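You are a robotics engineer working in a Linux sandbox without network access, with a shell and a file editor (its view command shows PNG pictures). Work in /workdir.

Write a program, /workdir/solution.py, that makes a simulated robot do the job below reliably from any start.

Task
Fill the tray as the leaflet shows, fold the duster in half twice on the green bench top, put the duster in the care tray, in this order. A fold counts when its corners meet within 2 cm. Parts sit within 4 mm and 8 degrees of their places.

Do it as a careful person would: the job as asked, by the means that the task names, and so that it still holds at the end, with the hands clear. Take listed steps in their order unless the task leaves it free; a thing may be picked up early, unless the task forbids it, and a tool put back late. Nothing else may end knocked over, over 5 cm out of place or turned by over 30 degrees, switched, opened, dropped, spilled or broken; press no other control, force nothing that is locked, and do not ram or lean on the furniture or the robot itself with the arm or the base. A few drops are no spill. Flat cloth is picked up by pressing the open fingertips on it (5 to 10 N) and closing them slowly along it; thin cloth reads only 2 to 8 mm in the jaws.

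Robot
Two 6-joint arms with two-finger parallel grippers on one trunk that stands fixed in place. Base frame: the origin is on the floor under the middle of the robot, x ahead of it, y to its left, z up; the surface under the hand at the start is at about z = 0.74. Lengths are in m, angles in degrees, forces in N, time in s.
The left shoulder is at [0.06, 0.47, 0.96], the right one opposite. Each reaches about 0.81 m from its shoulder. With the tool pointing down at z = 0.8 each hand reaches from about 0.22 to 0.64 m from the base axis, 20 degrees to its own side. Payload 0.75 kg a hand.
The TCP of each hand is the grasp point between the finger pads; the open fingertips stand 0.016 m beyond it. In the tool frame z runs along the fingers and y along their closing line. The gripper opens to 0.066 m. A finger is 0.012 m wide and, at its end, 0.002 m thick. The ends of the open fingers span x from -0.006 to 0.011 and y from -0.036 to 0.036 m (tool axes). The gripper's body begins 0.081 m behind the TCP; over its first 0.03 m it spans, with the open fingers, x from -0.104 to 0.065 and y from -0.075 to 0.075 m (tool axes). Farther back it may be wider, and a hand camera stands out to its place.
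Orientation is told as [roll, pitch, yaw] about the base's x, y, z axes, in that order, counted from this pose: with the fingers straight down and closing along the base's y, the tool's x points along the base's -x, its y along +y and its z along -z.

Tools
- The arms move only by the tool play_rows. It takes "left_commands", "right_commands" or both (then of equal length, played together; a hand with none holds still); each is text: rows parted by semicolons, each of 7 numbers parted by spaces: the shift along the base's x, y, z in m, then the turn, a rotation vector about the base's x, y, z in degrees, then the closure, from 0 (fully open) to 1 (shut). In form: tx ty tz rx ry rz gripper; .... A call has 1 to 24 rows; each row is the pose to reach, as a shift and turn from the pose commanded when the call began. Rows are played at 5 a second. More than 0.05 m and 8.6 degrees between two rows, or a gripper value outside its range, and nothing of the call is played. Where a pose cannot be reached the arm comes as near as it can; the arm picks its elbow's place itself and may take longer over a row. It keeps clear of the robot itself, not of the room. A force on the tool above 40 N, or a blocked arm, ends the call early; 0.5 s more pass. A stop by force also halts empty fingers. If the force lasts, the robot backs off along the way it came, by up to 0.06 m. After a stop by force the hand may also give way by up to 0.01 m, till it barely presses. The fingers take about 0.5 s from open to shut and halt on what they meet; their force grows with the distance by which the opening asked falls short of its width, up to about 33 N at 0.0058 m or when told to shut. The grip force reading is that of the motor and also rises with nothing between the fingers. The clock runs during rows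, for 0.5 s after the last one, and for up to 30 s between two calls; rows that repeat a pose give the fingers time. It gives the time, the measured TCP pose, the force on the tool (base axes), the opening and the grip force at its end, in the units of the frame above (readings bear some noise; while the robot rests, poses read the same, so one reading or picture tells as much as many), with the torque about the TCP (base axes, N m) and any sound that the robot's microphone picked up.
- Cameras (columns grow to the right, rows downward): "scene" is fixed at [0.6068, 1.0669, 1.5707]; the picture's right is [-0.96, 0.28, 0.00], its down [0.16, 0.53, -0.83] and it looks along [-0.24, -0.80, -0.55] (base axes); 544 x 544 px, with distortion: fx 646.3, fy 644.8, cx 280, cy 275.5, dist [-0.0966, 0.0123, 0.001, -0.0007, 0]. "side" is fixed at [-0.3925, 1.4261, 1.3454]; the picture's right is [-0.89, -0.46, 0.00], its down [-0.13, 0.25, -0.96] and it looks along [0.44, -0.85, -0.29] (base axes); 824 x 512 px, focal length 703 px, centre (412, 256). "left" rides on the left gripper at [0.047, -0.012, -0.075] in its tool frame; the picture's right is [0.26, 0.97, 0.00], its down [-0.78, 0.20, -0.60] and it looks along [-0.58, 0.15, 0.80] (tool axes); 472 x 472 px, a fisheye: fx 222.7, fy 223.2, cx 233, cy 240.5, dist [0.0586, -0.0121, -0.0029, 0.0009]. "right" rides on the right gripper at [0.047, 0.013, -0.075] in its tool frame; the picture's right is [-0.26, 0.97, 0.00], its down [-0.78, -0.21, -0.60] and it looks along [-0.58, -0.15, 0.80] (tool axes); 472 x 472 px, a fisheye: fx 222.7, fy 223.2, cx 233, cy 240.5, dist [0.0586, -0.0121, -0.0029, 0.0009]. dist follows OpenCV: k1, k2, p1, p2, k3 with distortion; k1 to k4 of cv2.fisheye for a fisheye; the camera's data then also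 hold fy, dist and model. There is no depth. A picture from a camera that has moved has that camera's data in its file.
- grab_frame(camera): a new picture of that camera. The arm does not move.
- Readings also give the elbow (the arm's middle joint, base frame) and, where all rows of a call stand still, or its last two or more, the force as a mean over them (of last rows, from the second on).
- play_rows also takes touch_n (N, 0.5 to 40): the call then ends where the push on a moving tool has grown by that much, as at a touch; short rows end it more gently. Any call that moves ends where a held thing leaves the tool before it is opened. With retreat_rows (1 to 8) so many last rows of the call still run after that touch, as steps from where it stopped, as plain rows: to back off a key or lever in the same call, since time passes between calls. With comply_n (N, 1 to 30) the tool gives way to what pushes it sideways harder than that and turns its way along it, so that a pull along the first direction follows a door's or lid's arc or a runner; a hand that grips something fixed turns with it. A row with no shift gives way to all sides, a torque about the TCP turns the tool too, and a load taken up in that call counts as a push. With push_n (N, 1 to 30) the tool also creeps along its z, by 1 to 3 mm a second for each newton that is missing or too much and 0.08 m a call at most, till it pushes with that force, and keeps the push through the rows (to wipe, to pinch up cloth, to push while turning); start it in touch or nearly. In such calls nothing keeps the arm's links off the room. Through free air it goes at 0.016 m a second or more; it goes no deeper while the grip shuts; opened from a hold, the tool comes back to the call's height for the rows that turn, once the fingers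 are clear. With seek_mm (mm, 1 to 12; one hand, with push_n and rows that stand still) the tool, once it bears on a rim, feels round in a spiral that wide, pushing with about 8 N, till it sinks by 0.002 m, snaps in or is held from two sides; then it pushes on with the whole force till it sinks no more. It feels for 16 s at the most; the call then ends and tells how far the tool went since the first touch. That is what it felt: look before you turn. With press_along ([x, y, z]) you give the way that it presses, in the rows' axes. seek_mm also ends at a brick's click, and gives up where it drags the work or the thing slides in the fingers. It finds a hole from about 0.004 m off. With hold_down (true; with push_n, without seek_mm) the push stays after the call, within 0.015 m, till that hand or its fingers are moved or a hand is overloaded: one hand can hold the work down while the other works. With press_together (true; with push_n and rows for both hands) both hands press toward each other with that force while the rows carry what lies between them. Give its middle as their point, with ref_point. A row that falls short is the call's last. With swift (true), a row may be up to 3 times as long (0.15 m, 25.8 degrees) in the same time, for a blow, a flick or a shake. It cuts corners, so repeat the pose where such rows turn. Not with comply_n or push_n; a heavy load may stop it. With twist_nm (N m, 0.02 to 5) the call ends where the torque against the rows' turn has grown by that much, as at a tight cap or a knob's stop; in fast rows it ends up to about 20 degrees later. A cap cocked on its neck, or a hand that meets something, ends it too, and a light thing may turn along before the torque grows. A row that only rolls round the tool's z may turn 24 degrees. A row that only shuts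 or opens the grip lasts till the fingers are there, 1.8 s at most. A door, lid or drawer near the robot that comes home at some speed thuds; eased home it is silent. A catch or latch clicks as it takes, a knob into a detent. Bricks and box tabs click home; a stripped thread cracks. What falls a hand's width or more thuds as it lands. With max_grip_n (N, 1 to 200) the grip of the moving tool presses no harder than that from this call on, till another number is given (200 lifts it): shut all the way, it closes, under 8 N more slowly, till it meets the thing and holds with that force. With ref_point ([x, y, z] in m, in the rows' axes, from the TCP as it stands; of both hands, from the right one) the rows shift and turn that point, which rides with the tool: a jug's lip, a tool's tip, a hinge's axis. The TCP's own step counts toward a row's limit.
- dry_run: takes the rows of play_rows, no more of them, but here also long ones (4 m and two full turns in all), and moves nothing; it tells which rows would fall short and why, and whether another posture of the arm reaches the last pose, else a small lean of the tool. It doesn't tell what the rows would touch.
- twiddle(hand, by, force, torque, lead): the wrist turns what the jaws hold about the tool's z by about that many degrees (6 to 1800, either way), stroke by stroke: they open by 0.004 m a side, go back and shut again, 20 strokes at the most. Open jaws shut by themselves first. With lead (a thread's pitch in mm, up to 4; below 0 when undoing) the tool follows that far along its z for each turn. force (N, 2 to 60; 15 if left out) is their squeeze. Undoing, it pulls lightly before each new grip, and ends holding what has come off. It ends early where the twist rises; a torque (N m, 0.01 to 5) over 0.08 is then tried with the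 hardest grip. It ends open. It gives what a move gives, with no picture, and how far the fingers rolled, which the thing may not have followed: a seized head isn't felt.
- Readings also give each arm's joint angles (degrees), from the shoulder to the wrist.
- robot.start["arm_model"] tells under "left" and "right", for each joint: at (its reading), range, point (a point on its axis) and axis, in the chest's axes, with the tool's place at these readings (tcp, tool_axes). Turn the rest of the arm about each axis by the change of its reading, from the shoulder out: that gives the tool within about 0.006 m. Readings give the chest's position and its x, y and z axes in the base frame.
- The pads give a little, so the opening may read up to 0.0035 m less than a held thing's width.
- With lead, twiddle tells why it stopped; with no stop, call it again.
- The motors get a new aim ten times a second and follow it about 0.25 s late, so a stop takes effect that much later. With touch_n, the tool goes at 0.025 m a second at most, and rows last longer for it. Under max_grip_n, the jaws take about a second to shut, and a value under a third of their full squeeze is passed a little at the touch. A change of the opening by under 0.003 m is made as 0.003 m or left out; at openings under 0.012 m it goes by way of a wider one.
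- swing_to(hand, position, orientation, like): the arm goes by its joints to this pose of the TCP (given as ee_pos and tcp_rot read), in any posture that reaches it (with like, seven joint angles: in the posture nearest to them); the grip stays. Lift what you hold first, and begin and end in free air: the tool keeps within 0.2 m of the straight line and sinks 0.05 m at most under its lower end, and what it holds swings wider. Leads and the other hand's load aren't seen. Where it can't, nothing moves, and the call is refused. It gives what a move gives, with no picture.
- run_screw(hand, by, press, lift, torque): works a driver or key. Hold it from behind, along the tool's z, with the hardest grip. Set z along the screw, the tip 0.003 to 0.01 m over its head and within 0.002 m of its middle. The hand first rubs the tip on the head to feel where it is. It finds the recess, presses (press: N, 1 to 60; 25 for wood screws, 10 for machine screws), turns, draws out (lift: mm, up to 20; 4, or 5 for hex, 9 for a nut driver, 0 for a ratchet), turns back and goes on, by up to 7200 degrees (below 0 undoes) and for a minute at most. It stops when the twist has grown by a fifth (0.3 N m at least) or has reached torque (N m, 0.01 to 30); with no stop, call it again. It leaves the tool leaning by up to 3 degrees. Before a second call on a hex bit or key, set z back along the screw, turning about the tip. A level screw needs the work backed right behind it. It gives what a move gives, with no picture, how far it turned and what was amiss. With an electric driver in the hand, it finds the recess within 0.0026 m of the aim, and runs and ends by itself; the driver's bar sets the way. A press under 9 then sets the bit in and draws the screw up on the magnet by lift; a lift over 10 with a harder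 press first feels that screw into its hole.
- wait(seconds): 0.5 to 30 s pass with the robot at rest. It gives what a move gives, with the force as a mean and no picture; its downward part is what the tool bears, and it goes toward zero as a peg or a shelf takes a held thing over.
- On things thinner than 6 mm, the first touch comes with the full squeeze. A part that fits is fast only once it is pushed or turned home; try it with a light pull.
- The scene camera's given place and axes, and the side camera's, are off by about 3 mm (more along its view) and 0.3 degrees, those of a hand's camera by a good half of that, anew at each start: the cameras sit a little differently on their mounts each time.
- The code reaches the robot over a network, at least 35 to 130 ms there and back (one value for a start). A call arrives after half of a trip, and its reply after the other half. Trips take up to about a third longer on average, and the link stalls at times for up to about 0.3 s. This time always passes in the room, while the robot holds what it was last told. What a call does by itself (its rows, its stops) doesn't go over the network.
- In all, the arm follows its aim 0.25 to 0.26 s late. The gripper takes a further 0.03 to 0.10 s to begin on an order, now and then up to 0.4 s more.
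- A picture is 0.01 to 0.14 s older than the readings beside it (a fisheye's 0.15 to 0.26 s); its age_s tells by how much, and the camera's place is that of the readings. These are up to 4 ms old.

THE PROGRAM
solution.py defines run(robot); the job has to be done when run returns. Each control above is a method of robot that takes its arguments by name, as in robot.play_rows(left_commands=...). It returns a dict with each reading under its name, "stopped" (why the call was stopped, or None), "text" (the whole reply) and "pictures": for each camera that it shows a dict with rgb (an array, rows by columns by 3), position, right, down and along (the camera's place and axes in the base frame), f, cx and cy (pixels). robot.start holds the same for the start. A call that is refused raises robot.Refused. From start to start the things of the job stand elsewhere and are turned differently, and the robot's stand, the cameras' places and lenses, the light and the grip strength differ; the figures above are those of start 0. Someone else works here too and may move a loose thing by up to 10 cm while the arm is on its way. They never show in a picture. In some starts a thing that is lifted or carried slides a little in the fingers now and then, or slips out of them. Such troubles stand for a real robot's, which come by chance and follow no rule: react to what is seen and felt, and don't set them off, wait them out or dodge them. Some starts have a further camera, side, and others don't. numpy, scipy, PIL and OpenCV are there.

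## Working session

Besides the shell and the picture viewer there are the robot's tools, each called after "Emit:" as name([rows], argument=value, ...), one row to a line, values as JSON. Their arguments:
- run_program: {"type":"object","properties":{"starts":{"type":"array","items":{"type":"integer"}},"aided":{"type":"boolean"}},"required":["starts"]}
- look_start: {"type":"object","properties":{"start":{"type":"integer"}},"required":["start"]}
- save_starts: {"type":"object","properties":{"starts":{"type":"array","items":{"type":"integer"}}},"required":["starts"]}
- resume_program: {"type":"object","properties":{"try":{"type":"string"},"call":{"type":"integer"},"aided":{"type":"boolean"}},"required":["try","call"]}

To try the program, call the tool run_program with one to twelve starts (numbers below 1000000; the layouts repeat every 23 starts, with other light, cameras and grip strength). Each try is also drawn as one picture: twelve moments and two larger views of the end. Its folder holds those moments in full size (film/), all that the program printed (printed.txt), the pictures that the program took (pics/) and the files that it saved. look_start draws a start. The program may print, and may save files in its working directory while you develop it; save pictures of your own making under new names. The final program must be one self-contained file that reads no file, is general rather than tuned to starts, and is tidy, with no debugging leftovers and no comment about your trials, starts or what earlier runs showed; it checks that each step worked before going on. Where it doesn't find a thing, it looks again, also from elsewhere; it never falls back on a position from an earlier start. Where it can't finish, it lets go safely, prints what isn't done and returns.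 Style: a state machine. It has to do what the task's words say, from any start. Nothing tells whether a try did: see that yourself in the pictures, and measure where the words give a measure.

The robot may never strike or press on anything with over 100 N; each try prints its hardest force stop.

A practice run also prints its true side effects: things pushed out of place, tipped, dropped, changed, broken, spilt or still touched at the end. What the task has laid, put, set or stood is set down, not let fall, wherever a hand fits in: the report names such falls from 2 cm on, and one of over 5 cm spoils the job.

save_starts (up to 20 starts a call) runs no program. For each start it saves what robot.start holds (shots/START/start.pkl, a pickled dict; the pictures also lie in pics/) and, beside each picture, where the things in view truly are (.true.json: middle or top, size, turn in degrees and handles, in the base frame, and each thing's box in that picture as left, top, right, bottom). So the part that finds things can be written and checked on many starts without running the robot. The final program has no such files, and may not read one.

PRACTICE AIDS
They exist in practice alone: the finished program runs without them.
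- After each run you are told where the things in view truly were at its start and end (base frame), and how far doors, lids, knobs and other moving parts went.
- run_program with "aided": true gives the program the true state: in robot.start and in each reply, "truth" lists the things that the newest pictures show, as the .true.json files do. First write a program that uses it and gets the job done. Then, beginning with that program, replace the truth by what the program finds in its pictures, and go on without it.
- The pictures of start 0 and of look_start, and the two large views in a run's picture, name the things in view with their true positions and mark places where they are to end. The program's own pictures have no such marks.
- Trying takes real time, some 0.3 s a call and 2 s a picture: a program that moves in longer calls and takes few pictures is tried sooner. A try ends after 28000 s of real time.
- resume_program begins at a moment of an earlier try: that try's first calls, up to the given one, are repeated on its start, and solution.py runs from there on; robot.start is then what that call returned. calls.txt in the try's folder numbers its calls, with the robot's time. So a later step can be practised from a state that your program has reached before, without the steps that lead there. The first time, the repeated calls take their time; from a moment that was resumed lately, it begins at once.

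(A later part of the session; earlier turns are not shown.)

```bash
cd /workdir; cat src/s2_body.py
```

```text
# ---------------------------------------------------------------- pictures

def sample(image, pixels):
    if not pixels.size:
        return np.zeros(pixels.shape[:-1] + image.shape[2:], image.dtype)
    flat = np.asarray(pixels, np.float32).reshape(len(pixels), -1, 2)
    return cv2.remap(image, flat, None, cv2.INTER_LINEAR).reshape(pixels.shape[:-1] + image.shape[2:])


class Fit:
    """A thing's pose as a picture shows it. root and rest are the picture's evidence: |root @ step - rest| is least."""

    def __init__(self, shape, frame, root, rest, found, share):
        self.shape, self.frame, self.root, self.rest, self.found, self.share = shape, frame, root, rest, found, share
        self.rate = 0.0

    @property
    def pos(self):
        return self.frame[:3, 3]

    def good(self, share=0.55, found=20):
        return self.share >= share and self.found >= found


class Picture:
    """A fisheye picture of a hand camera. Its frame has x to the right, y down and z along the view."""

    def __init__(self, shot, arm):
        self.rgb = shot["rgb"].astype(np.float32)
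        self.focal = np.array([shot["f"], shot["fy"]])
        self.middle = np.array([shot["cx"], shot["cy"]])
        self.bend = np.array(shot["dist"], float)
        axes = Rotation.from_matrix(np.array([shot["right"], shot["down"], shot["along"]]).T).as_matrix()
        self.mount = shifted(inverse(arm.reading) @ pose(shot["position"], axes), arm.camera_shift)
        self.arm, self.reading, self.joints, self.width = arm, arm.reading, arm.joints, arm.width
        self.place(arm.pose)
        self.tones = self.colour_tones()
        self.maps = {}
        self.open = np.zeros(self.rgb.shape[:2], np.uint8)
        cv2.circle(self.open, tuple(self.middle.astype(int)), int(1.15 * self.focal[0]), 1, -1)
        self.open[int(0.88 * len(self.open)):] = self.open[:3] = self.open[:, :3] = self.open[:, -3:] = 0
        self.whole = self.open.copy()
        fingers = Fingers(self.width)
        for points in fingers.both(fingers.WEDGE) + fingers.both(fingers.KNUCKLE):
            self.hide(apply(self.hand, points))
        self.clear = self.open.copy()

    def colour_tones(self):
        logs = np.log(cv2.GaussianBlur(self.rgb, (0, 0), 0.8) + 8)
        tones = np.dstack([logs[..., 0] - logs[..., 1], logs[..., 2] - logs[..., 1], logs[..., 1]])
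        few = tones[::4, ::4].reshape(-1, 3)
        green = few[(few[:, 0] < -0.1) & (few[:, 1] < 0.03) & (few[:, 1] > -0.35) & (few[:, 2] > 4.2)]
        if len(green) > 1500 or (self.arm.bench_tone is None and len(green)):
            self.arm.bench_tone = np.r_[np.median(green[:, :2], axis=0), np.percentile(green[:, 2], 70)].astype(np.float32)
        return tones if self.arm.bench_tone is None else tones - self.arm.bench_tone

    def like(self, colour):
        if colour not in self.maps:
            self.maps[colour] = likeness(self.tones, colour)
        return self.maps[colour]

    def place(self, hand):
        """Takes the picture as made with the TCP at this pose."""
        self.hand = hand
        self.frame = hand @ self.mount
        self.pos = self.frame[:3, 3]

    def stretch(self, angle):
        return np.polyval(np.r_[self.bend[::-1], 1.0], angle * angle)

    def pixels(self, points):
        q = (np.asarray(points) - self.pos) @ self.frame[:3, :3]
        side = np.hypot(q[..., 0], q[..., 1]) + 1e-12
        angle = np.minimum(np.arctan2(side, q[..., 2]), 1.6)
        return q[..., :2] * (angle * self.stretch(angle) / side)[..., None] * self.focal + self.middle

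    def rays(self, pixels):
        m = (np.asarray(pixels, float) - self.middle) / self.focal
        angle = radius = np.linalg.norm(m, axis=-1) + 1e-12
        for _ in range(5):
            angle = radius / self.stretch(angle)
        q = np.concatenate([m * (np.sin(angle) / radius)[..., None], np.cos(angle)[..., None]], axis=-1)
        return q @ self.frame[:3, :3].T

    def ground(self, pixels, height=0.0):
        """Where these pixels' rays are so high above the bench."""
        rays = self.rays(pixels)
        return self.pos + rays * ((BENCH_Z + height - self.pos[2]) / np.minimum(rays[..., 2], -0.05))[..., None]

    def hide(self, points):
        """Leaves out of account what the convex hull of these points covers."""
        way = unit(points - self.pos)
        view = unit(way.mean(axis=0))
        side = unit(np.cross(view, self.frame[:3, 0] + [0, 0, 0.1]))
        flat = way @ np.array([side, np.cross(view, side)]).T / np.maximum(way @ view, 0.05)[:, None]
        hull = points[cv2.convexHull(flat.astype(np.float32), returnPoints=False)[:, 0]]
        outline = hull[:, None] + (np.roll(hull, -1, axis=0) - hull)[:, None] * np.linspace(0, 1, 8)[:, None]
        outline = [self.pixels(outline.reshape(-1, 3)).round().astype(np.int32)]
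        cv2.fillPoly(self.open, outline, 0)
        cv2.polylines(self.open, outline, True, 0, 5)

    def sees(self, points):
        return sample(self.open, self.pixels(np.atleast_2d(points))) > 0

    def match(self, edges, reach, mask):
        """Looks for each edge within reach (px) of where it should be: its pixel, its normal and whether it is there."""
        pixels = self.pixels(edges.points)
        tangent = unit(self.pixels(edges.points + 1e-4 * edges.tangents) - pixels)
        normal = tangent[:, ::-1] * [1, -1]
        normal *= np.sign(((self.pixels(edges.points + 1e-4 * edges.across) - pixels) * normal).sum(1))[:, None]
        steps = np.arange(-reach - 3.5, reach + 3.6, 0.5)
        line = pixels[:, None] + steps[:, None] * normal[:, None]
        profile = sum(sample(self.rgb, line + side * tangent[:, None]) for side in (-1, 0, 1)) / 3
        change = np.linalg.norm(profile[:, 7:-3] - profile[:, 3:-7], axis=2)
        tones, clear, steps = sample(self.tones, line), sample(mask, line) > 0, steps[5:-5]
        before, after = tones[:, :-10], tones[:, 10:]
        known = (edges.after != ANY)[:, None]
        fitting = likeness(before, edges.before[:, None]) * np.where(
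            known, likeness(after, edges.after[:, None]), 1 - 0.8 * likeness(after, edges.before[:, None]))
        peak = (change >= np.roll(change, 1, axis=1)) & (change >= np.roll(change, -1, axis=1))
        score = np.minimum(change, 20 + 0.2 * change) * (0.15 + fitting) * peak * clear[:, 5:-5] * np.exp(-0.5 * (steps / reach) ** 2)
        best = score[:, 2:-2].argmax(axis=1) + 2
        rows, near = np.arange(len(best))[:, None], best[:, None] + np.arange(-2, 3)
        weight = change[rows, near] - change[rows, near].min(axis=1, keepdims=True) + 1e-6
        shift = (weight * steps[near]).sum(axis=1) / weight.sum(axis=1)
        return pixels + shift[:, None] * normal, normal, score[rows[:, 0], best] > 3.5

    def fit(self, shape, guess, spread, reaches=(4, 3, 2), mask=None):
        """Lays the shape's edges on the picture's. spread: how far off the guess may be, in its own axes."""
        mask = self.open if mask is None else mask
        frame, spread = guess, np.array(spread, float)
        prior = np.kron(np.eye(2), guess[:3, :3].T) / spread[:, None]
        for reach in reaches:
            edges = shape.edges(apply(inverse(frame), self.pos))
            edges = edges.only(sample(mask, self.pixels(apply(frame, edges.points))) > 0)
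            if len(edges.points) < 10:
                break
            targets, normals, there = self.match(edges.moved(frame), reach, mask)
            if there.sum() < 8:
                break
            own, targets, normals = edges.points[there], targets[there], normals[there]
            for _ in range(3):
                points = apply(frame, own)
                moved = self.pixels(points + 1e-5 * np.vstack([np.zeros(3), np.eye(3)])[:, None])
                miss = ((targets - moved[0]) * normals).sum(axis=1)
                slope = ((moved[1:] - moved[0]) * normals).sum(axis=2).T / 1e-5
                slope = np.hstack([slope, np.radians(np.cross(points - frame[:3, 3], slope))])
                weight = 1 / np.sqrt(1 + (3 * miss / reach) ** 2) / (0.12 * np.sqrt(len(miss)))
                step = np.linalg.lstsq(np.vstack([slope * weight[:, None], prior]),
                                       np.r_[miss * weight, prior @ offset(frame, guess)], rcond=None)[0]
                frame, miss = nudged(frame, step), miss - slope @ step
        else:
            basis, root = np.linalg.qr(slope * weight[:, None])
            found = int((np.abs(miss) < 1.0).sum())
            return Fit(shape, frame, root, basis.T @ (miss * weight), found, found / len(there))
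        return Fit(shape, guess, np.zeros((6, 6)), np.zeros(6), 0, 0.0)

    def camera_shift(self):
        """How far the camera sits off its stated place, as the open fingers show it; None if they don't."""
        fit = self.fit(Fingers(self.width), self.hand, [0.003] * 3 + [0.01] * 3, (10, 6, 3, 2), self.whole)
        return self.arm.camera_shift - apply(inverse(self.hand), fit.pos) if fit.good(0.75) else None

    def rate(self, shape, frame, shifts, margin):
        """How well the colours on both sides of its edges suit the shape at each of these shifts."""
        edges = shape.edges(apply(inverse(frame), self.pos)).moved(frame)
        edges = edges.only(slice(None, None, len(edges.points) // 60 + 1))
        across = unit(np.cross(edges.tangents, edges.points - self.pos))
        across *= margin * np.sign((across * edges.across).sum(axis=1))[:, None]
        first, second = (self.pixels(edges.points + side * across + shifts[:, None]) for side in (-1, 1))
        before, after = sample(self.tones, first), sample(self.tones, second)
        beyond = np.maximum(likeness(after, COLOUR["bench"]), 0.5 - 0.5 * likeness(after, edges.before))
        suits = likeness(before, edges.before) * np.where(edges.after == ANY, beyond, likeness(after, edges.after))
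        clear = (sample(self.open, first) > 0) & (sample(self.open, second) > 0)
        return (suits * clear).sum(axis=1) / (0.75 * clear.sum(axis=1) + 0.25 * len(across))

    def fit_part(self, part, guess, slack):
        fit = self.fit(part, guess, slack)
        fit.rate = self.rate(part, fit.frame, np.zeros((1, 3)), max(0.0015, 2 * dist(fit.pos, self.pos) / self.focal[0]))[0]
        return fit

    def search(self, part, stances, where, slack):
        """All parts of a kind that the picture shows, best first.

        stances: the poses to try, at x = y = 0; where: tells for points on the bench whether to look there."""
        rows, columns = np.nonzero(((self.like(part.key_colour) > 0.4) & (self.open > 0))[::2, ::2])
        candidates = []
        for stance in stances:
            key = apply(stance, UP * part.key_height)
            seeds = self.ground(np.c_[columns, rows] * 2, key[2] - BENCH_Z)[:, :2] - key[:2]
            seeds = seeds[where(seeds)]
            tiles = np.floor(seeds / 0.05)
            for tile in np.unique(tiles, axis=0):
                some = seeds[(tiles == tile).all(axis=1)]
                low, high = some.min(axis=0) - 0.008, some.max(axis=0) + 0.008
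                frame = shifted(stance, np.r_[(low + high) / 2, 0])
                margin = max(0.002, 2 * dist(frame[:3, 3], self.pos) / self.focal[0])
                grid = np.stack(np.meshgrid(*(np.arange(-h, h, margin) for h in (high - low) / 2), [0.0]), axis=-1).reshape(-1, 3)
                rates = self.rate(part, frame, grid, margin)
                candidates.append((rates.max(), shifted(frame, grid[rates.argmax()])))
        fits = []
        for rate, frame in sorted(candidates, key=lambda c: -c[0])[:8]:
            middle = apply(frame, UP * part.height / 2)
            if rate > 0.7 * part.least and all(dist(middle, apply(f.frame, UP * part.height / 2)) > 1.8 * part.radius for f in fits):
                fit = self.fit_part(part, frame, slack)
                if fit.good(0.45) and fit.rate > part.least:
                    fits.append(fit)
        return sorted(fits, key=lambda f: -f.rate * f.share)

    def scan(self, shape, frames, reach, step):
        """The best rated pose of a large shape, among these frames shifted by up to reach in x and y."""
        grid = np.stack(np.meshgrid(*(np.arange(-r, r + 1e-6, step) for r in reach), [0.0]), axis=-1).reshape(-1, 3)
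        rates = np.array([self.rate(shape, frame, grid, step) for frame in frames])
        which, where = np.unravel_index(rates.argmax(), rates.shape)
        return shifted(frames[which], grid[where])

    def fit_tray(self, guess):
        """The tray, if it is at the guess or was only pushed a little."""
        fit = self.fit(TRAY, guess, [0.005, 0.005, 0.0015, 0.5, 0.5, 2], (8, 5, 3, 2))
        if not fit.good(0.75, 35):
            rough = self.scan(TRAY, [nudged(guess, np.r_[np.zeros(5), yaw]) for yaw in (-3, 0, 3)], (0.024, 0.024), 0.003)
            fit = self.fit(TRAY, rough, [0.005, 0.005, 0.003, 1, 1, 2], (8, 5, 3, 2))
        return fit if fit.good(0.7, 35) else None

    def find_tray(self):
        rows, columns = np.nonzero(((self.like(COLOUR["wood"]) > 0.5) & (self.open > 0))[::4, ::4])
        spots = self.ground(np.c_[columns, rows] * 4, 0.01)
        spots = spots[(spots[:, 0] > 0.25) & (spots[:, 0] < 0.62) & (np.abs(spots[:, 1] - self.pos[1]) < 0.4)]
        if len(spots) < 60:
            return None
        frames = [pose(at(np.median(spots, axis=0)), turn(UP * yaw)) for yaw in range(-24, 25, 6)]
        rough = self.scan(TRAY, frames, (0.14, 0.14), 0.014)
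        rough = self.scan(TRAY, [nudged(rough, np.r_[np.zeros(5), yaw]) for yaw in (-4, -2, 0, 2, 4)], (0.018, 0.018), 0.006)
        fit = self.fit(TRAY, rough, [0.01, 0.01, 0.01, 4, 4, 3], (10, 8, 6, 4, 3, 2))
        return fit if fit.good(0.6, 50) else None

    def find_bench_edge(self):
        frames = [pose(at((0.25, self.pos[1])), turn(UP * yaw)) for yaw in range(-12, 13, 2)]
        fit = self.fit(BENCH, self.scan(BENCH, frames, (0.12, 0), 0.005), [0.01, 1e-4, 1e-4, 0.01, 0.01, 3], (6, 4, 2))
        return fit if fit.good(0.6, 30) else None


# ---------------------------------------------------------------- calibration

class Mark:
    """A thing at rest on the bench."""

    def __init__(self, shape, frame):
        self.shape = shape
        self.frame = pose(at(frame[:3, 3]), turn(UP * heading(frame[:3, 0])))
        self.first = self.frame
        self.quality = 0.0

    @property
    def pos(self):
        return self.frame[:3, 3]


class Atlas:
    """Fits the arms' models and the things' places together, so that all pictures of resting things agree."""

    JITTER = np.array([0.0007] * 3 + [0.15] * 3)     # what the arms' models leave unexplained
    GATE = 30

    def __init__(self, arms):
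        self.arms = arms
        self.terms = len(Arm.SPREAD)
        self.marks, self.views = [], []
        self.doubt = np.diag(np.tile(Arm.SPREAD, 2) ** 2)

    def hand(self, view):
        correction, slope = view["arm"].correction(view["joints"])
        return correction @ view["reading"], slope

    def evidence(self, view, sightings):
        """For each sighting: its misses, and their slopes by all unknowns and by the hand's pose."""
        hand, by_terms = self.hand(view)
        camera = hand @ view["mount"]
        first = self.terms * self.arms.index(view["arm"])
        for mark, seen, root, rest in sightings:
            seen, root = camera @ seen, root @ np.kron(np.eye(2), camera[:3, :3].T)
            by_hand = -root.copy()
            by_hand[:, 3:] -= root[:, :3] @ np.radians(np.cross(np.eye(3), seen[:3, 3] - hand[:3, 3])).T
            slope = np.zeros((6, len(self.doubt)))
            slope[:, first:first + self.terms] = by_hand @ by_terms
            place = 2 * self.terms + 3 * self.marks.index(mark)
            slope[:, place:place + 3] = root[:, [0, 1, 5]]
            yield root @ offset(seen, mark.frame) - rest, slope, by_hand * self.JITTER

    def solve(self, rounds):
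        for _ in range(rounds):
            loose = [[0.1, 0.1, 0.01 if isinstance(mark.shape, Round) else 10] for mark in self.marks]
            spread = np.concatenate([Arm.SPREAD] * 2 + loose)
            state = np.concatenate([arm.errors for arm in self.arms] + [offset(m.first, m.frame)[[0, 1, 5]] for m in self.marks])
            normal, pull = np.diag(1 / spread ** 2), -state / spread ** 2
            for view in self.views:
                if view["sightings"]:
                    miss, slope, jitter = (np.concatenate(c) for c in zip(*self.evidence(view, view["sightings"])))
                    weight = np.linalg.inv(np.diag(np.repeat(view["distrust"], 6)) + jitter @ jitter.T)
                    normal, pull = normal + slope.T @ weight @ slope, pull - slope.T @ weight @ miss
                    view["last"] = miss, slope, weight
            self.doubt = np.linalg.inv(normal)
            step = self.doubt @ pull
            for view in self.views:
                if view["sightings"]:
                    miss, slope, weight = view["last"]
                    left = (weight @ (miss + slope @ step)).reshape(-1, 6) * np.array(view["distrust"])[:, None]
                    view["distrust"] = list(1 + (left ** 2).sum(axis=1) / 6)
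            for i, arm in enumerate(self.arms):
                arm.errors = arm.errors + step[i * self.terms:(i + 1) * self.terms]
            for mark, (x, y, yaw) in zip(self.marks, step[2 * self.terms:].reshape(-1, 3)):
                mark.frame = nudged(mark.frame, np.array([x, y, 0, 0, 0, yaw]))

    def surprise(self, view, sighting):
        miss, slope, jitter = next(self.evidence(view, [sighting]))
        return miss @ np.linalg.solve(np.eye(6) + jitter @ jitter.T + slope @ self.doubt @ slope.T, miss)

    def add(self, picture, fits, known):
        """Takes in a picture's fits and gives the mark of each: one of the known ones, or a new one.

        The picture and the fits are moved to where the models now put them."""
        view = dict(arm=picture.arm, joints=picture.joints, reading=picture.reading, mount=picture.mount, sightings=[], distrust=[])
        self.views.append(view)
        to_camera, axes = inverse(picture.frame), np.kron(np.eye(2), picture.frame[:3, :3])
        marks = {}
        for batch in ([f for f in fits if f.shape is not STICK], [f for f in fits if f.shape is STICK]):
            for fit in batch:
                seen = (to_camera @ fit.frame, fit.root @ axes, fit.rest)
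                rated = [(self.surprise(view, (m, *seen)), m) for m in known if m.shape is fit.shape and m not in marks.values()]
                surprise, mark = min(rated, key=lambda r: r[0], default=(np.inf, None))
                if surprise > self.GATE:
                    mark = Mark(fit.shape, self.hand(view)[0] @ picture.mount @ seen[0])
                    self.marks.append(mark)
                    self.doubt = np.pad(self.doubt, (0, 3))
                mark.quality, marks[fit] = max(mark.quality, fit.rate * fit.share), mark
                view["sightings"].append((mark, *seen))
                view["distrust"].append(1.0)
            if batch:
                self.solve(3 if len(self.views) < 12 else 1)
        picture.place(self.hand(view)[0])
        for fit in fits:
            fit.frame = picture.frame @ to_camera @ fit.frame
        return [marks[fit] for fit in fits]


# ---------------------------------------------------------------- motion

class Body:
    """Moves both arms. All poses are true ones, as far as the arms' models know them."""

    def __init__(self, robot):
        self.robot = robot
        self.left, self.right = Arm("left", robot.start), Arm("right", robot.start)
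        self.arms = (self.left, self.right)

    def call(self, control, **arguments):
        try:
            reply = getattr(self.robot, control)(**arguments)
        except self.robot.Refused as refusal:
            raise Setback(f"{control} was refused: {refusal}")
        if "left_ee_pos" in reply:
            for arm in self.arms:
                arm.read(reply)
        return reply

    def picture(self, arm):
        return Picture(self.call("grab_frame", camera=arm.side)["pictures"][arm.side], arm)

    def play(self, rows, **options):
        """Plays rows of (read pose, opening) for each arm; tells why they ended early, if they did."""
        origin = {arm: arm.reading for arm in rows}
        for first in range(0, len(next(iter(rows.values()))), 24):
            commands = {}
            for arm, steps in rows.items():
                steps = steps[first:first + 24]
                numbers = [np.r_[offset(origin[arm], frame), np.clip(1 - width / FULL_OPEN, 0, 1)] for frame, width in steps]
                commands[arm.side + "_commands"] = ";".join(" ".join(f"{x:.5f}" for x in row) for row in numbers)
                origin[arm], arm.aim_width = steps[-1]
            reply = self.call("play_rows", **commands, **options)
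            short = [f"{key}: {why}" for key, why in reply.items() if "out of reach" in key]
            if reply["stopped"] or short:
                return reply["stopped"] or short[0]
        return None

    def move(self, paths, step=0.04, swing=8.0, rest=0, **options):
        """Takes each arm through its waypoints, all in step. A waypoint is a pose, or a pose and an opening."""
        legs = {}
        for arm, waypoints in paths.items():
            joints, width, legs[arm] = arm.joints, arm.aim_width, [(arm.reading, arm.aim_width)]
            for waypoint in waypoints:
                target, width = waypoint if isinstance(waypoint, tuple) else (waypoint, width)
                frame, joints = arm.as_read(target, joints)
                legs[arm].append((frame, width))
        rows = {arm: [] for arm in paths}
        for i in range(len(next(iter(paths.values())))):
            steps = {arm: offset(legs[arm][i][0], legs[arm][i + 1][0]) for arm in paths}
            count = int(max(max(dist(s[:3], 0) / step, dist(s[3:], 0) / swing) for s in steps.values())) + 1
            for arm in paths:
                (frame, width), last_width = legs[arm][i], legs[arm][i + 1][1]
                for share in np.arange(1, count + 1) / count:
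                    rows[arm].append((nudged(frame, share * steps[arm]), width + share * (last_width - width)))
        return self.play({arm: steps + steps[-1:] * rest for arm, steps in rows.items()}, **options)

    def go(self, paths, **options):
        """A move that has to come to its end."""
        stop = self.move(paths, **options)
        if stop:
            raise Setback(stop)

    def shift(self, steps, **options):
        """Plays steps as they are, counted from the present command."""
        return self.play({arm: [(nudged(arm.reading, np.r_[step, 0, 0, 0][:6]), arm.aim_width) for step in rows]
                          for arm, rows in steps.items()}, **options)

    def grip(self, widths, rest=1, **options):
        return self.play({arm: [(arm.reading, width)] * (1 + rest) for arm, width in widths.items()}, **options)

    def travel(self, arm, target, width=FULL_OPEN, level=0.145):
        """Takes an empty hand up, across and down."""
        self.go({arm: [raised(arm.pose, level), (raised(target, level), width), target]}, rest=1)

    def park(self, arm):
        """Takes a hand out of the other one's way."""
        side = np.sign(arm.shoulder[1])
        place = tool(at((0.33, 0.47 * side), 0.24))
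        if dist(arm.pos, place[:3, 3]) > 0.05:
            self.travel(arm, place)

    def other(self, arm):
        return self.left if arm is self.right else self.right

    def can_reach(self, arm, target):
        step = offset(arm.reading, arm.as_read(target, arm.joints)[0])
        row = " ".join(f"{x:.5f}" for x in np.r_[step, 1 - arm.aim_width / FULL_OPEN])
        return "every row is in reach" in self.call("dry_run", **{arm.side + "_commands": row})

    def come_down(self, arm, target, within=0.0008, tries=6):
        """Comes to the target from above, and again till it is hit.

        Friction leaves the same rest each time if every joint comes from the same side."""
        out = along(arm.azimuth(arm.pos))
        aside = np.r_[0.006 * out + 0.006 * np.cross(UP, out), -2.5 * out + 3 * UP]
        for attempt in range(tries):
            miss = offset(arm.pose, target)
            if attempt and dist(miss[:2], 0) < within + 0.0001 * attempt and abs(miss[2]) < 0.0025:
                break
            miss = offset(arm.reading, arm.as_read(target, arm.joints)[0]) * (0.8 if attempt > 1 else 1)
            course = [(0.6, 0.024), (1, 0.036), (1, 0.036), (0.6, 0.03), (0.25, 0.024), (0, 0.018), (0, 0.012), (0, 0.008), (0, 0.004), (0, 0)]
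            first = max(1, int(np.ceil(max(dist(miss[:3], 0) / 0.02, dist(miss[3:], 0) / 4))))
            rows = [np.r_[0, 0, rise, 0, 0, 0] + aside * share + miss for share, rise in course]
            stop = self.shift({arm: [rows[0] * (i + 1) / first for i in range(first)] + rows[1:]})
            if stop:
                raise Setback(stop)
```

```bash
cd /workdir; cat src/s3_site.py src/s9_main.py; cat dev/ev.py dev/harness.py dev/cl.py dev/use.sh dev/build.sh
```

```text
# ---------------------------------------------------------------- the bench

class Load:
    """A part in a hand: its frame is in the tool's, with y along the closing line."""

    def __init__(self, arm, part, frame):
        self.arm, self.part, self.frame = arm, part, frame

    @property
    def pose(self):
        return self.arm.pose @ self.frame

    @property
    def gripped(self):
        return self.arm.width > self.part.radius

    def hand_for(self, frame):
        return frame @ inverse(self.frame)


class Site:
    """What the hand cameras have shown of the bench."""

    CELLS = np.stack(np.meshgrid(np.arange(0.2, 0.8, 0.01), np.arange(-0.8, 0.66, 0.01)), axis=-1).reshape(-1, 2)
    CLOTH_HEIGHT = 0.065

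    def __init__(self, body):
        self.body, self.atlas = body, Atlas(body.arms)
        self.bare = np.zeros(len(self.CELLS), bool)
        self.yellow = np.zeros(len(self.CELLS), bool)
        self.parts = []           # the marks of the parts that are still on the bench
        self.tray = self.edge = None
        self.tray_touched = False
        self.tray_seen = None     # the tray's frame in the last picture
        self.filled = 0           # how many of the leaflet's steps are done
        self.load = None

    def look(self, arm, hunt=False):
        """Takes a picture and notes what it shows; gives it and the marks of the parts in it."""
        picture = self.body.picture(arm)
        if self.load and self.load.arm is arm:
            self.see_load(picture)
        tray = self.see_tray(picture, hunt)
        fits = self.see_parts(picture)
        edge = picture.find_bench_edge() if picture.pos[0] < 0.45 else None
        known = self.parts + [m for m in (self.edge, None if self.tray_touched else self.tray) if m]
        everything = fits + [fit for fit in (tray, edge) if fit]
        marks = dict(zip(everything, self.atlas.add(picture, everything, known)))
        self.tray_seen = tray and tray.frame
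        if tray:
            self.tray, self.tray_touched = marks[tray], False
        if edge:
            self.edge = marks[edge]
        seen = [marks[fit] for fit in fits]
        self.parts = seen + [m for m in self.parts if m not in seen and not self.is_gone(m, picture, seen)]
        self.see_ground(picture)
        return picture, seen

    def see_load(self, picture):
        load = self.load
        guess = picture.hand @ load.frame
        fit = picture.fit(load.part, guess, [0.002, 0.0005, 0.002, 0.6, 2, 0.01], (5, 3, 2))
        if not fit.good(0.7):
            slid = [nudged(guess, np.r_[-drop * UP, 0, 0, 0]) @ pose(UP * load.part.grip, turn([0, lean, 0])) @ pose(-UP * load.part.grip)
                    for drop in (0, 0.006, 0.012) for lean in (-16, -8, 0, 8, 16)]
            others = [picture.fit(load.part, frame, [0.004, 0.0005, 0.004, 0.6, 6, 0.01], (10, 7, 5, 3, 2)) for frame in slid]
            fit = max([fit] + others, key=lambda f: f.share)
        if fit.good():
            load.frame = inverse(picture.hand) @ fit.frame
        picture.hide(apply(picture.hand @ load.frame, load.part.hull()))

    def see_tray(self, picture, hunt):
        fit = None
        if self.tray and dist(self.tray.pos[:2], picture.pos[:2]) < 0.3:
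            shown = picture.open.copy()
            for step in range(self.filled):
                picture.hide(apply(self.tray.frame @ TRAY.seat(step), TRAY.POCKETS[step][0].hull()))
            fit = picture.fit_tray(self.tray.frame)
            picture.open = shown
        return fit or (picture.find_tray() if hunt else None)

    def see_parts(self, picture):
        def where(points):
            near = np.linalg.norm(points - picture.pos[:2], axis=1) < min(0.3, 1.5 * (picture.pos[2] - BENCH_Z))
            return near & (points[:, 0] > 0.2) & (points[:, 0] < 0.7) & (self.from_tray(points) > 0.005)

        wanted = [pocket[0] for pocket in TRAY.POCKETS[self.filled + bool(self.load):]]
        slack = [0.004, 0.004, 0.004, 3, 3, 0.01]
        found = [fit for part in PARTS if part in wanted for fit in picture.search(part, [pose(at((0, 0)))], where, slack)
                 if fit.good(0.65 if part is CORK else 0.6)]
        again = [picture.fit_part(m.shape, m.frame, slack) for m in self.parts if where(m.pos[None, :2])[0]]
        found = [fit for fit in found + [f for f in again if f.good(0.65) and f.rate > 0.35] if tilt(fit.frame) < 12]
        fits = []
        for fit in sorted(found, key=lambda f: -f.rate * f.share):
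            apart = all(dist(fit.pos, f.pos) > 0.8 * (fit.shape.radius + f.shape.radius) for f in fits)
            if apart and sum(f.shape is fit.shape for f in fits) < wanted.count(fit.shape):
                fits.append(fit)
        return fits

    def is_gone(self, mark, picture, seen):
        if any(dist(mark.pos, m.pos) < mark.shape.radius + m.shape.radius + 0.005 for m in seen):
            return True
        axis = apply(mark.frame, UP * np.linspace(0.2, 0.9, 4)[:, None] * mark.shape.height)
        green = sample(picture.like(COLOUR["bench"]), picture.pixels(axis)) > 0.6
        return dist(mark.pos[:2], picture.pos[:2]) < 0.2 and picture.sees(axis).all() and green.all()

    def see_ground(self, picture):
        for mark in self.parts:
            picture.hide(apply(mark.frame, mark.shape.hull()))
        points = np.c_[self.CELLS, np.full(len(self.CELLS), BENCH_Z)]
        slant = np.linalg.norm(self.CELLS - picture.pos[:2], axis=1) / (picture.pos[2] - BENCH_Z)
        shown, pixels = picture.sees(points), picture.pixels(points)
        bare, yellow = (sample(picture.like(COLOUR[name]), pixels) > 0.4 for name in ("bench", "cloth"))
        steep = shown & (slant < 0.7)
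        self.bare[steep], self.yellow[steep] = bare[steep], yellow[steep]
        self.bare |= shown & bare & (slant < 1.5)
        self.yellow &= ~self.bare & (self.from_tray(self.CELLS) > 0.01)

    def from_tray(self, points):
        """How far these points (x, y) lie outside the tray."""
        if not self.tray:
            return np.ones(len(points))
        local = (points - self.tray.pos[:2]) @ self.tray.frame[:2, :2]
        return (np.abs(local) - TRAY.HALF).max(axis=1)

    def obstacles(self, but=None):
        """Rows of x, y, radius and height."""
        parts = [[*m.pos[:2], m.shape.radius, m.shape.height] for m in self.parts if m is not but]
        cloth = [[*cell, -0.01, self.CLOTH_HEIGHT] for cell in self.CELLS[self.yellow]]
        tray = [[*cell, 0.005, TRAY.HEIGHT] for cell in self.CELLS[np.abs(self.from_tray(self.CELLS) + 0.005) < 0.006]]
        return np.array(parts + cloth + tray + [[9, 9, 0, 0]])


# ---------------------------------------------------------------- the state machine

class Job:
    SETBACKS = 5

    def __init__(self, robot):
        self.body = Body(robot)
        self.site = Site(self.body)
        self.filling = filling = Filling(self.body, self.site)
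        self.handlers = {State.SURVEY: filling.survey, State.CHOOSE: filling.choose, State.SEARCH: filling.search,
                         State.PICK: filling.pick, State.RELAY: filling.relay, State.INSERT: filling.insert,
                         State.CHECK: filling.check, State.SPREAD: lambda: State.DONE}

    def run(self):
        state, setbacks, steps = State.SURVEY, 0, 0
        while state is not State.DONE and setbacks < self.SETBACKS and steps < 60:
            steps += 1
            try:
                state = self.handlers[state]()
            except Setback as setback:
                setbacks += 1
                print(f"{state.name.lower()}: {str(setback)[:90]}")
                state = self.filling.recover()


def run(robot):
    Job(robot).run()
"""runs the real program, with a log (log.txt) of states and stops"""
import sol
from sol import *
from harness import *
np.set_printoptions(precision=1,suppress=True,linewidth=200)
K=np.r_[[1e3]*3,1,1,1]
LOG=None
def log(*a): print('%d %.0f'%(REC.n,REC.clock),*a,file=LOG,flush=True)
def spy(cls,name,say):
    f=getattr(cls,name)
    def g(self,*a,**k):
        r=f(self,*a,**k); t=say(self,r,*a,**k)
        if t: log('  ',name,t)
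        return r
    setattr(cls,name,g)
def prepare(robot):
    global LOG,REC
    LOG=open('log.txt','w'); REC=Rec(robot); job=Job(REC)
    def hook(n,k,r):
        if r.get('stopped'): log('     stop',r['stopped'][:110])
        if 'seek_mm' in k: log('     seek',[v for q,v in r.items() if 'went' in q])
    REC.hook=hook
    for s,h in list(job.handlers.items()):
        def g(s=s,h=h):
            log(s.name)
            try: return getattr(h.__self__,h.__name__)() if hasattr(h,'__self__') else h()
            except Setback as e: log('SETBACK',str(e)[:150]); raise
        job.handlers[s]=g
    spy(Body,'come_down',lambda s,r,arm,T,**k:str(offset(T,arm.pose)*K))
    spy(Site,'see_load',lambda s,r,p:str(offset(tool([0,0,0]),inverse(s.load.frame))*K))
    spy(Filling,'choose',lambda s,r:r is State.PICK and '%s %s %s yaw %.0f lean %.0f %s'%(s.part.name,s.arm.side,s.mark.pos[:2]*1000,heading(s.grasp[:3,1])-90,180-tilt(s.grasp),s.direct))
    spy(Filling,'survey',lambda s,r:' '.join('%s%s%.2f'%(m.shape.name[:2],m.pos[:2]*1000,m.quality) for m in s.site.parts+[s.site.tray]))
    def rel(s,r,width):
        return None
    f0=Body.shift
    def shift(self,steps,**o):
        r=f0(self,steps,**o); st=job.site
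        if 'touch_n' in o and st.load and st.tray_seen is not None: log('   in pocket',apply(inverse(st.tray_seen@TRAY.seat(st.filled)),st.load.pose[:3,3])*1000)
        return r
    Body.shift=shift
    spy(Filling,'is_seated',lambda s,r,*a:str(r))
    return job
def run(robot):
    job=prepare(robot); job.run(); log('END',job.site.filled,time.process_time())
import pickle, numpy as np, time, glob
class Rec:
    """wraps the robot, records all calls"""
    def __init__(s,robot):
        s._r=robot; s.start=robot.start; s.Refused=robot.Refused; s.truth=robot.start.get('truth'); s.f=open('calls.pkl','wb'); s.n=0; s.clock=robot.start.get('clock',0)
        pickle.dump(robot.start,s.f); s.hook=None
    def __getattr__(s,name):
        def f(**kw):
            r=getattr(s._r,name)(**kw); s.n+=1; s.last=r; s.clock=r.get('clock',s.clock)
            if r.get('truth') is not None: s.truth=r['truth']
            pickle.dump((name,kw,r),s.f); s.f.flush()
            if s.hook: s.hook(name,kw,r)
            return r
        return f
    def thing(s,n): return [t for t in s.truth if t['name']==n]
def calls(run):
    f=open(glob.glob(f'/workdir/runs/{run}/calls.pkl')[0],'rb'); st=pickle.load(f); L=[]
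    try:
        while True: L.append(pickle.load(f))
    except EOFError: pass
    return st,L
from base import *
PARTS=('wax tin','oil bottle','cork sanding block','filler stick')
def unit(v): v=np.array(v,float); return v/np.linalg.norm(v)
def P3(p,z): return np.array([p[0],p[1],z])
def fit_tool(h,p,cdir,lim=0.59):
    """closing line along cdir (deg), lean about it only if enough, else toward the shoulder"""
    az=azim(h,p); yaw=cdir-90
    yaw=az+(yaw-az+90)%180-90
    for lean in range(0,50):
        R=tool(yaw,lean,yaw)
        if np.linalg.norm(p-0.2*R[:,2]-SH[h])<lim: return R
    return reach_tool(h,p,az)
class CB(Bot):
    def dus(b,tag='',cam='scene'):
        b.shot(cam); d=b.thing('duster')
        if d:
            c=np.array(d[0]['own_corners']); b.d=d[0]
            print(f"{b.st['clock']:.0f}",tag,' '.join('(%d %d %d)'%tuple(x) for x in c*1000),d[0]['lies_open'],d[0]['top_z']); return c
        print(tag,'not seen')
    def rep(b,t,h='left'): print('  ',t,h[0],b.pos(h),b.force(h),b.width(h),(b.st['stopped'] or '')[:60])
    def clear(b):
        parts=[t for t in b.truth if t['name'] in PARTS]
        b.go('right',[0.3,-0.4,1.0],tool(0))
        for k,t in enumerate(sorted(parts,key=lambda t:-t["foot_top_z"][1])):
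            p=P3(t['centre'],max(0.765,t['foot_top_z'][1]-0.01)); R=reach_tool('left',p,azim('left',p))
            b.go('left',P3(p,0.87),R,0,step=0.049,hold=1); b.go('left',p,R,hold=1); b.move(left=[(None,None,1)])
            b.move(left=[(P3(p,0.9),),([0.3+0.05*k,0.80,0.9],tool(0)),([0.3+0.05*k,0.80,0.8],)],step=0.049); b.move(left=[(None,None,0)]); b.by("left",[0,0,0.08])
    def pinch(b,spec,opening=0.04,push=6):
        """spec: hand->(xy,cdir)"""
        g=1-opening/0.066; T={}
        for h,(p,cd) in spec.items():
            p=P3(p,0.756); T[h]=(p,fit_tool(h,p,cd))
        b.move(**{h:[(P3(b.pos(h),max(0.86,b.pos(h)[2])),None,g),(p+[0,0,0.08],R,g)] for h,(p,R) in T.items()},hold=1)
        b.move(**{h:[(p+[0,0,0.03],R)] for h,(p,R) in T.items()},hold=2)
        for h,(p,R) in T.items():
            b.go(h,p+[0,0,0.012],R,hold=2,step=0.01)
            b.go(h,p-[0,0,0.025],R,touch_n=4,step=0.005)
            b.shot(h)
            for k in range(3):
                r=b.move(**{h:[(None,None,x) for x in np.linspace(1-b.width(h)/0.066,1,9)[1:]]},push_n=push,hold=1)
                if not r['stopped']: break
            b.rep('pinched',h)
            b.by(h,[0,0,0.018],hold=1)
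        return T
    def letgo(b,hs,g=0.6):
        b.move(**{h:[(None,None,g)] for h in hs},hold=2)
        b.move(**{h:[(b.pos(h)+[0,0,0.1],)] for h in hs},step=0.02)
    def view(b,tag,c=(0.42,0.02)):
        b.move(left=[([c[0]-0.02,c[1]+0.13,1.05],tool(0,-10,0),0)],right=[([c[0]-0.02,c[1]-0.13,1.05],tool(0,-10,0),0)],hold=2)
        b.shot('right'); return b.dus(tag,'left')
def ang(v): return np.degrees(np.arctan2(v[1],v[0]))
#!/bin/sh
printf "import sys\nsys.path.insert(0,'/workdir/dev')\nfrom $1 import run\n" > /workdir/solution.py
#!/bin/sh
cd /workdir/src; cat $(LC_ALL=C ls s*.py) > /workdir/dev/sol.py
```

```bash
cd /workdir; cat src/s4_parts.py
```

```text
# ---------------------------------------------------------------- the states

class State(Enum):
    SURVEY = auto()
    CHOOSE = auto()
    SEARCH = auto()
    PICK = auto()
    RELAY = auto()
    INSERT = auto()
    CHECK = auto()
    SPREAD = auto()
    DONE = auto()


class Filling:
    """Puts the parts into their pockets. Only the right hand reaches the tray, so the left one hands parts on by the bench."""

    # Where each hand looks from: x, y, height, yaw and lean.
    VIEWS = {"left": [(0.33, 0.42, 0.21, -15, 0), (0.52, 0.44, 0.21, 25, 10), (0.50, 0.24, 0.23, -45, 10),
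                      (0.32, 0.25, 0.18, 15, -5), (0.33, 0.08, 0.21, -60, 0), (0.44, 0.03, 0.23, -20, 20)],
             "right": [(0.42, 0.0, 0.23, 25, 15), (0.33, -0.14, 0.19, 55, 0), (0.45, -0.27, 0.25, 0, 0), (0.38, -0.5, 0.25, -25, 0)]}

    def __init__(self, body, site):
        self.body, self.site = body, site
        self.arm = self.mark = self.grasp = None
        self.direct = False       # whether the planned grasp suits the pocket
        self.searches = self.tries = 0

    @property
    def part(self):
        return TRAY.POCKETS[self.site.filled][0]

    def tour(self, arm, shift=(0, 0), turned=0):
        self.body.park(self.body.other(arm))
        for x, y, height, yaw, lean in self.VIEWS[arm.side]:
            self.body.move({arm: [raised(arm.pose, 0.145), (tool(at(np.add((x, y), shift), height), yaw + turned, lean), FULL_OPEN)]}, rest=1)
            yield

    def survey(self):
        """Finds the things, and with them how the hands truly stand."""
        body, site = self.body, self.site
        for arm in body.arms:
            for _ in self.tour(arm):
                if not arm.camera_shift.any():
                    shift = body.picture(arm).camera_shift()
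                    arm.camera_shift = arm.camera_shift if shift is None else shift
                site.look(arm, hunt=arm is body.right and not site.tray and arm.pos[1] < -0.2)
        if not site.tray:
            raise Setback("the tray was not found")
        for x, height, yaw in ((0.08, 0.15, 30), (-0.03, 0.2, -20)):
            body.travel(body.right, tool(apply(site.tray.frame, [x, 0, height]), yaw, 5))
            site.look(body.right, hunt=True)
        return State.CHOOSE

    def opening(self, part):
        return min(FULL_OPEN, 2 * part.radius + 0.026)

    def grasps(self, arm, pos, leans, but=None):
        """The grasps of the part at pos that are in reach, best first: the room round the fingers, and the pose."""
        obstacles = self.site.obstacles(but)
        obstacles = obstacles[np.linalg.norm(obstacles[:, :2] - pos[:2], axis=1) < 0.2]
        bulk, rated = Fingers(self.opening(self.part)).bulk(), []
        for rank, lean in enumerate(leans):
            for side in range(-75, 76, 15):
                yaw = arm.azimuth(pos) + side
                hand = tool(pos + UP * self.part.grip + 0.003 * along(yaw), yaw, lean)
                if arm.reaches(hand) and arm.reaches(shifted(hand, UP * 0.1)):
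                    points = apply(hand, bulk)[:, None]
                    aside = np.linalg.norm(points[..., :2] - obstacles[:, :2], axis=2) - obstacles[:, 2]
                    room = np.maximum(aside, points[..., 2] - BENCH_Z - obstacles[:, 3]).min(initial=0.025)
                    rated.append((room - 0.00006 * abs(side) - 0.003 * rank, room, hand))
        return [r[1:] for r in sorted(rated, key=lambda r: -r[0])]

    def pocket_lean(self):
        """The least lean with which the right hand reaches the pocket."""
        seat = self.site.tray.frame @ TRAY.seat(self.site.filled)
        hand = lambda lean: seat @ tool(UP * (self.part.grip + 0.05), 0, lean)
        return next((lean for lean in range(0, 35, 5) if self.body.right.reaches(hand(lean))), 35)

    def choose(self):
        """Picks the next part of the leaflet, a hand and a grasp."""
        body, site = self.body, self.site
        if site.filled == len(TRAY.POCKETS):
            return State.SPREAD
        marks = [m for m in site.parts if m.shape is self.part]
        if not marks:
            return State.SEARCH
        self.mark = mark = max(marks, key=lambda m: (min(m.quality, 0.5), -m.pos[1]))
        leans = (15, 25, 35, 45, 0, 55)
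        options = [(min(room, 0.012) + bonus, arm, hand, bonus > 0)
                   for arm, choice, bonus in ((body.right, [self.pocket_lean()], 0.005), (body.left, leans, 0), (body.right, leans, -0.002))
                   for room, hand in self.grasps(arm, mark.pos, choice, mark)]
        for _, self.arm, self.grasp, self.direct in sorted(options, key=lambda o: -o[0])[:25]:
            body.park(body.other(self.arm))
            if body.can_reach(self.arm, self.grasp):
                return State.PICK
        raise Setback(f"the {self.part.name} is out of reach")

    def search(self):
        """Looks the bench over again, each time from other places."""
        self.searches += 1
        sign = (-1) ** self.searches
        for arm in self.body.arms:
            for _ in self.tour(arm, (0.02 * sign, 0.04 * sign), 20 * sign):
                if any(m.shape is self.part for m in self.site.look(arm)[1]):
                    return State.CHOOSE
        raise Setback(f"the {self.part.name} was not found")

    def still_there(self, planned):
        """Looks whether the chosen part stands where the grasp was planned."""
        seen = [m for m in self.site.look(self.arm)[1] if m.shape is self.part and dist(m.pos, planned) < 0.012]
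        if seen:
            self.mark = seen[0]
        return bool(seen)

    def pick(self):
        body, site, arm, part = self.body, self.site, self.arm, self.part
        planned, back = self.mark.pos, along(heading(self.grasp[:3, 1]) + 90)
        body.travel(arm, shifted(self.grasp, UP * (part.height - part.grip + 0.08) + 0.01 * back))
        seen = self.still_there(planned)
        if seen or self.mark in site.parts:
            above = shifted(self.grasp, self.mark.pos - planned + UP * (part.height - part.grip + TIP + 0.012))
            body.go({arm: [(above, self.opening(part))]}, step=0.02, rest=1)
            seen = self.still_there(planned)
        if not seen:
            site.parts = [m for m in site.parts if m is not self.mark]
            body.go({arm: [raised(arm.pose, 0.17)]}, rest=1)
            site.look(arm)
            return State.CHOOSE
        grasp = shifted(self.grasp, self.mark.pos - planned)
        body.come_down(arm, shifted(grasp, UP * (part.height - part.grip + TIP + 0.005)), within=0.002, tries=3)
        if not body.move({arm: [shifted(grasp, UP * 0.008)]}, step=0.005, touch_n=6):
            body.move({arm: [shifted(grasp, UP * 0.001)]}, step=0.004, touch_n=6)
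        if dist(arm.pos, grasp[:3, 3]) > 0.007:
            raise Setback(f"the fingers met something at the {part.name}")
        body.grip({arm: 0}, rest=3)
        site.parts.remove(self.mark)
        frame = inverse(arm.pose) @ pose(self.mark.pos, turn(UP * (heading(grasp[:3, 1]) - 90)))
        frame[1, 3] = 0
        site.load = Load(arm, part, frame)
        if abs(arm.width - 2 * part.radius + 0.001) > 0.005:
            raise Setback(f"the fingers missed the {part.name}")
        self.carry([shifted(site.load.pose, UP * 0.035)], step=0.015)
        site.look(arm)
        return State.INSERT if self.direct else State.RELAY

    def carry(self, frames, **options):
        """Takes the held part through these poses."""
        load = self.site.load
        self.body.go({load.arm: [load.hand_for(frame) for frame in frames]}, rest=1, **options)
        if not load.gripped:
            raise Setback(f"the {load.part.name} slipped out of the fingers")

    def carry_over(self, frames):
        """Carries the part to these poses in turn, just clear of all that stands in the way."""
        load, obstacles = self.site.load, self.site.obstacles()
        frames = [pose(load.pose[:3, 3], turn(UP * heading(load.pose[:3, 0])))] + frames
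        aside = np.min([from_line(obstacles[:, :2], a[:2, 3], b[:2, 3]) for a, b in zip(frames, frames[1:])], axis=0) - obstacles[:, 2]
        reach = load.part.radius + 0.025 + 0.6 * np.maximum(obstacles[:, 3] - 0.03, 0)
        level = obstacles[aside < reach, 3].max(initial=0.005) + 0.03
        self.carry([raised(frame, level) for frame in frames], step=0.03)

    def free_spot(self):
        """A pose for the held part on the bare bench, where both its hand and the right one reach it."""
        site, load, right = self.site, self.site.load, self.body.right
        x, y = site.CELLS.T
        spots = site.CELLS[site.bare & (x > 0.275) & (x < 0.5) & (y > -0.35) & (y < 0.2)]
        taken = np.vstack([site.obstacles()[:, :3], np.c_[site.CELLS, 0 * x][~site.bare & (x < 0.6) & (np.abs(y + 0.07) < 0.36)]])
        room = (np.linalg.norm(spots[:, None] - taken[:, :2], axis=2) - taken[:, 2]).min(axis=1) - load.part.radius
        score = np.minimum(room, 0.06) - 0.05 * np.linalg.norm(spots - load.pose[:2, 3], axis=1)
        lean = self.pocket_lean()
        for i in np.argsort(-score):
            spot = at(spots[i])
            frame = pose(spot, turn(UP * load.arm.azimuth(spot)))
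            onward = tool(spot + UP * (load.part.grip + 0.1), right.azimuth(spot), lean)
            if room[i] > 0.01 and right.stretch(onward) < right.LONGEST - 0.012 and load.arm.reaches(load.hand_for(raised(frame, 0.11))):
                return frame
        raise Setback("there is no free spot on the bench")

    def relay(self):
        """Stands the held part where the right hand can take it on."""
        site, load = self.site, self.site.load
        for _ in range(3):
            spot = self.free_spot()
            self.carry_over([spot])
            site.look(load.arm)
            if from_line(site.obstacles()[:, :2], spot[:2, 3], spot[:2, 3]).min() > load.part.radius + 0.02:
                break
        self.set_down(spot)
        site.look(load.arm)
        return State.CHOOSE

    def set_down(self, spot):
        body, site, load = self.body, self.site, self.site.load
        self.carry([shifted(spot, UP * 0.03), shifted(spot, UP * 0.012)], step=0.015)
        for _ in range(3):
            body.move({load.arm: [load.hand_for(shifted(spot, -UP * 0.008))]}, step=0.004, touch_n=4)
            if load.pose[2, 3] < BENCH_Z + 0.004:
                break
        self.let_go(self.opening(load.part))

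    def let_go(self, width):
        body, load = self.body, self.site.load
        body.grip({load.arm: width}, rest=2)
        self.site.load = None
        rise = load.part.height - load.part.grip + TIP + 0.03
        body.shift({load.arm: [UP * h for h in np.linspace(0, rise, 7)[1:]]})
        body.go({load.arm: [(raised(load.arm.pose, 0.145), FULL_OPEN)]}, rest=1)

    def seat(self):
        """Looks for the tray, from higher up if need be, and gives the pose of the part in its pocket."""
        site = self.site
        site.look(self.body.right)
        if site.tray_seen is not None:
            return site.tray_seen @ TRAY.seat(site.filled)
        for back in (0.08, 0.16):
            self.carry([raised(site.load.pose, 0.12), pose(apply(site.tray.frame, [0.11 - back, 0, 0.18]))])
            site.look(self.body.right, hunt=True)
            if site.tray_seen is not None:
                return None
        raise Setback("the tray is not in sight")

    def insert(self):
        body, site, load = self.body, self.site, self.site.load
        arm = load.arm
        hover = shifted(site.tray.frame @ TRAY.seat(site.filled), UP * 0.05)
        if dist(load.pose[:2, 3], hover[:2, 3]) > 0.02:
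            self.carry_over([shifted(hover, -0.09 * site.tray.frame[:3, 0])])
        self.carry([hover], step=0.02)
        for attempt in range(4):
            seat = self.seat()
            if seat is None or dist(seat[:2, 3], load.pose[:2, 3]) > 0.02:
                return State.INSERT
            if attempt and dist(apply(inverse(seat), load.pose[:3, 3])[:2], 0) < 0.0007 + 0.0002 * attempt:
                break
            body.come_down(arm, load.hand_for(seat @ pose(UP * (TRAY.DEPTH + 0.004))))
        site.tray_touched = True
        rest = lambda: apply(inverse(seat), load.pose[:3, 3])[2]
        body.shift({arm: [-seat[:3, 2] * depth for depth in np.arange(0.004, rest() + 0.009, 0.004)]}, touch_n=5)
        self.tries += 1
        if rest() > 0.0075 and load.gripped and self.tries % 3 == 0:
            body.grip({arm: 0}, rest=3, push_n=8, seek_mm=3)
        if rest() > 0.0075 or not load.gripped:
            body.shift({arm: [UP * 0.015, UP * 0.03, UP * 0.04]})
            raise Setback(f"the {load.part.name} did not go into its pocket")
        self.tries = 0
        self.let_go(min(FULL_OPEN, 2 * load.part.radius + 0.0105))
        return State.CHECK

    def is_seated(self, picture, step):
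        seat = self.site.tray_seen @ TRAY.seat(step)
        fit = picture.fit(Sunk(TRAY.POCKETS[step][0]), seat, [0.002, 0.002, 0.004, 3, 3, 0.01], (5, 3, 2), picture.clear)
        miss = inverse(seat) @ fit.frame
        return fit.good(0.5, 15) and dist(miss[:3, 3], 0) < 0.004 and tilt(miss) < 6

    def check(self):
        """Looks whether the part stands in its pocket."""
        site, arm = self.site, self.body.right
        place = TRAY.POCKETS[site.filled][1]
        site.filled += 1
        for back, aside, yaw in ((0.035, 0, 0), (0.06, -0.03, 25), (0.02, 0.03, -25)):
            self.body.travel(arm, site.tray.frame @ tool([place[0] - back, place[1] + aside, 0.135], yaw, 10), level=0.13)
            picture, _ = site.look(arm, hunt=True)
            if site.tray_seen is not None and self.is_seated(picture, site.filled - 1):
                return State.CHOOSE
        site.filled -= 1
        raise Setback(f"the {self.part.name} does not stand in its pocket")

    def recover(self):
        """After a setback: goes on with a part that is still held, or clears the hands and looks again."""
        body, site, load = self.body, self.site, self.site.load
        if load and load.gripped and abs(load.arm.width - 2 * load.part.radius) < 0.006:
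            body.move({load.arm: [load.hand_for(raised(load.pose, 0.055))]}, step=0.02)
            return State.INSERT if self.direct else State.RELAY
        site.load = None
        for arm in body.arms:
            if load and load.gripped:
                body.grip({arm: FULL_OPEN}, rest=2)
            body.move({arm: [raised(arm.pose, 0.17), (raised(arm.pose, 0.17), FULL_OPEN)]}, step=0.025, rest=1)
        site.look(self.arm or body.left)
        return State.CHOOSE if site.tray else State.SURVEY
```

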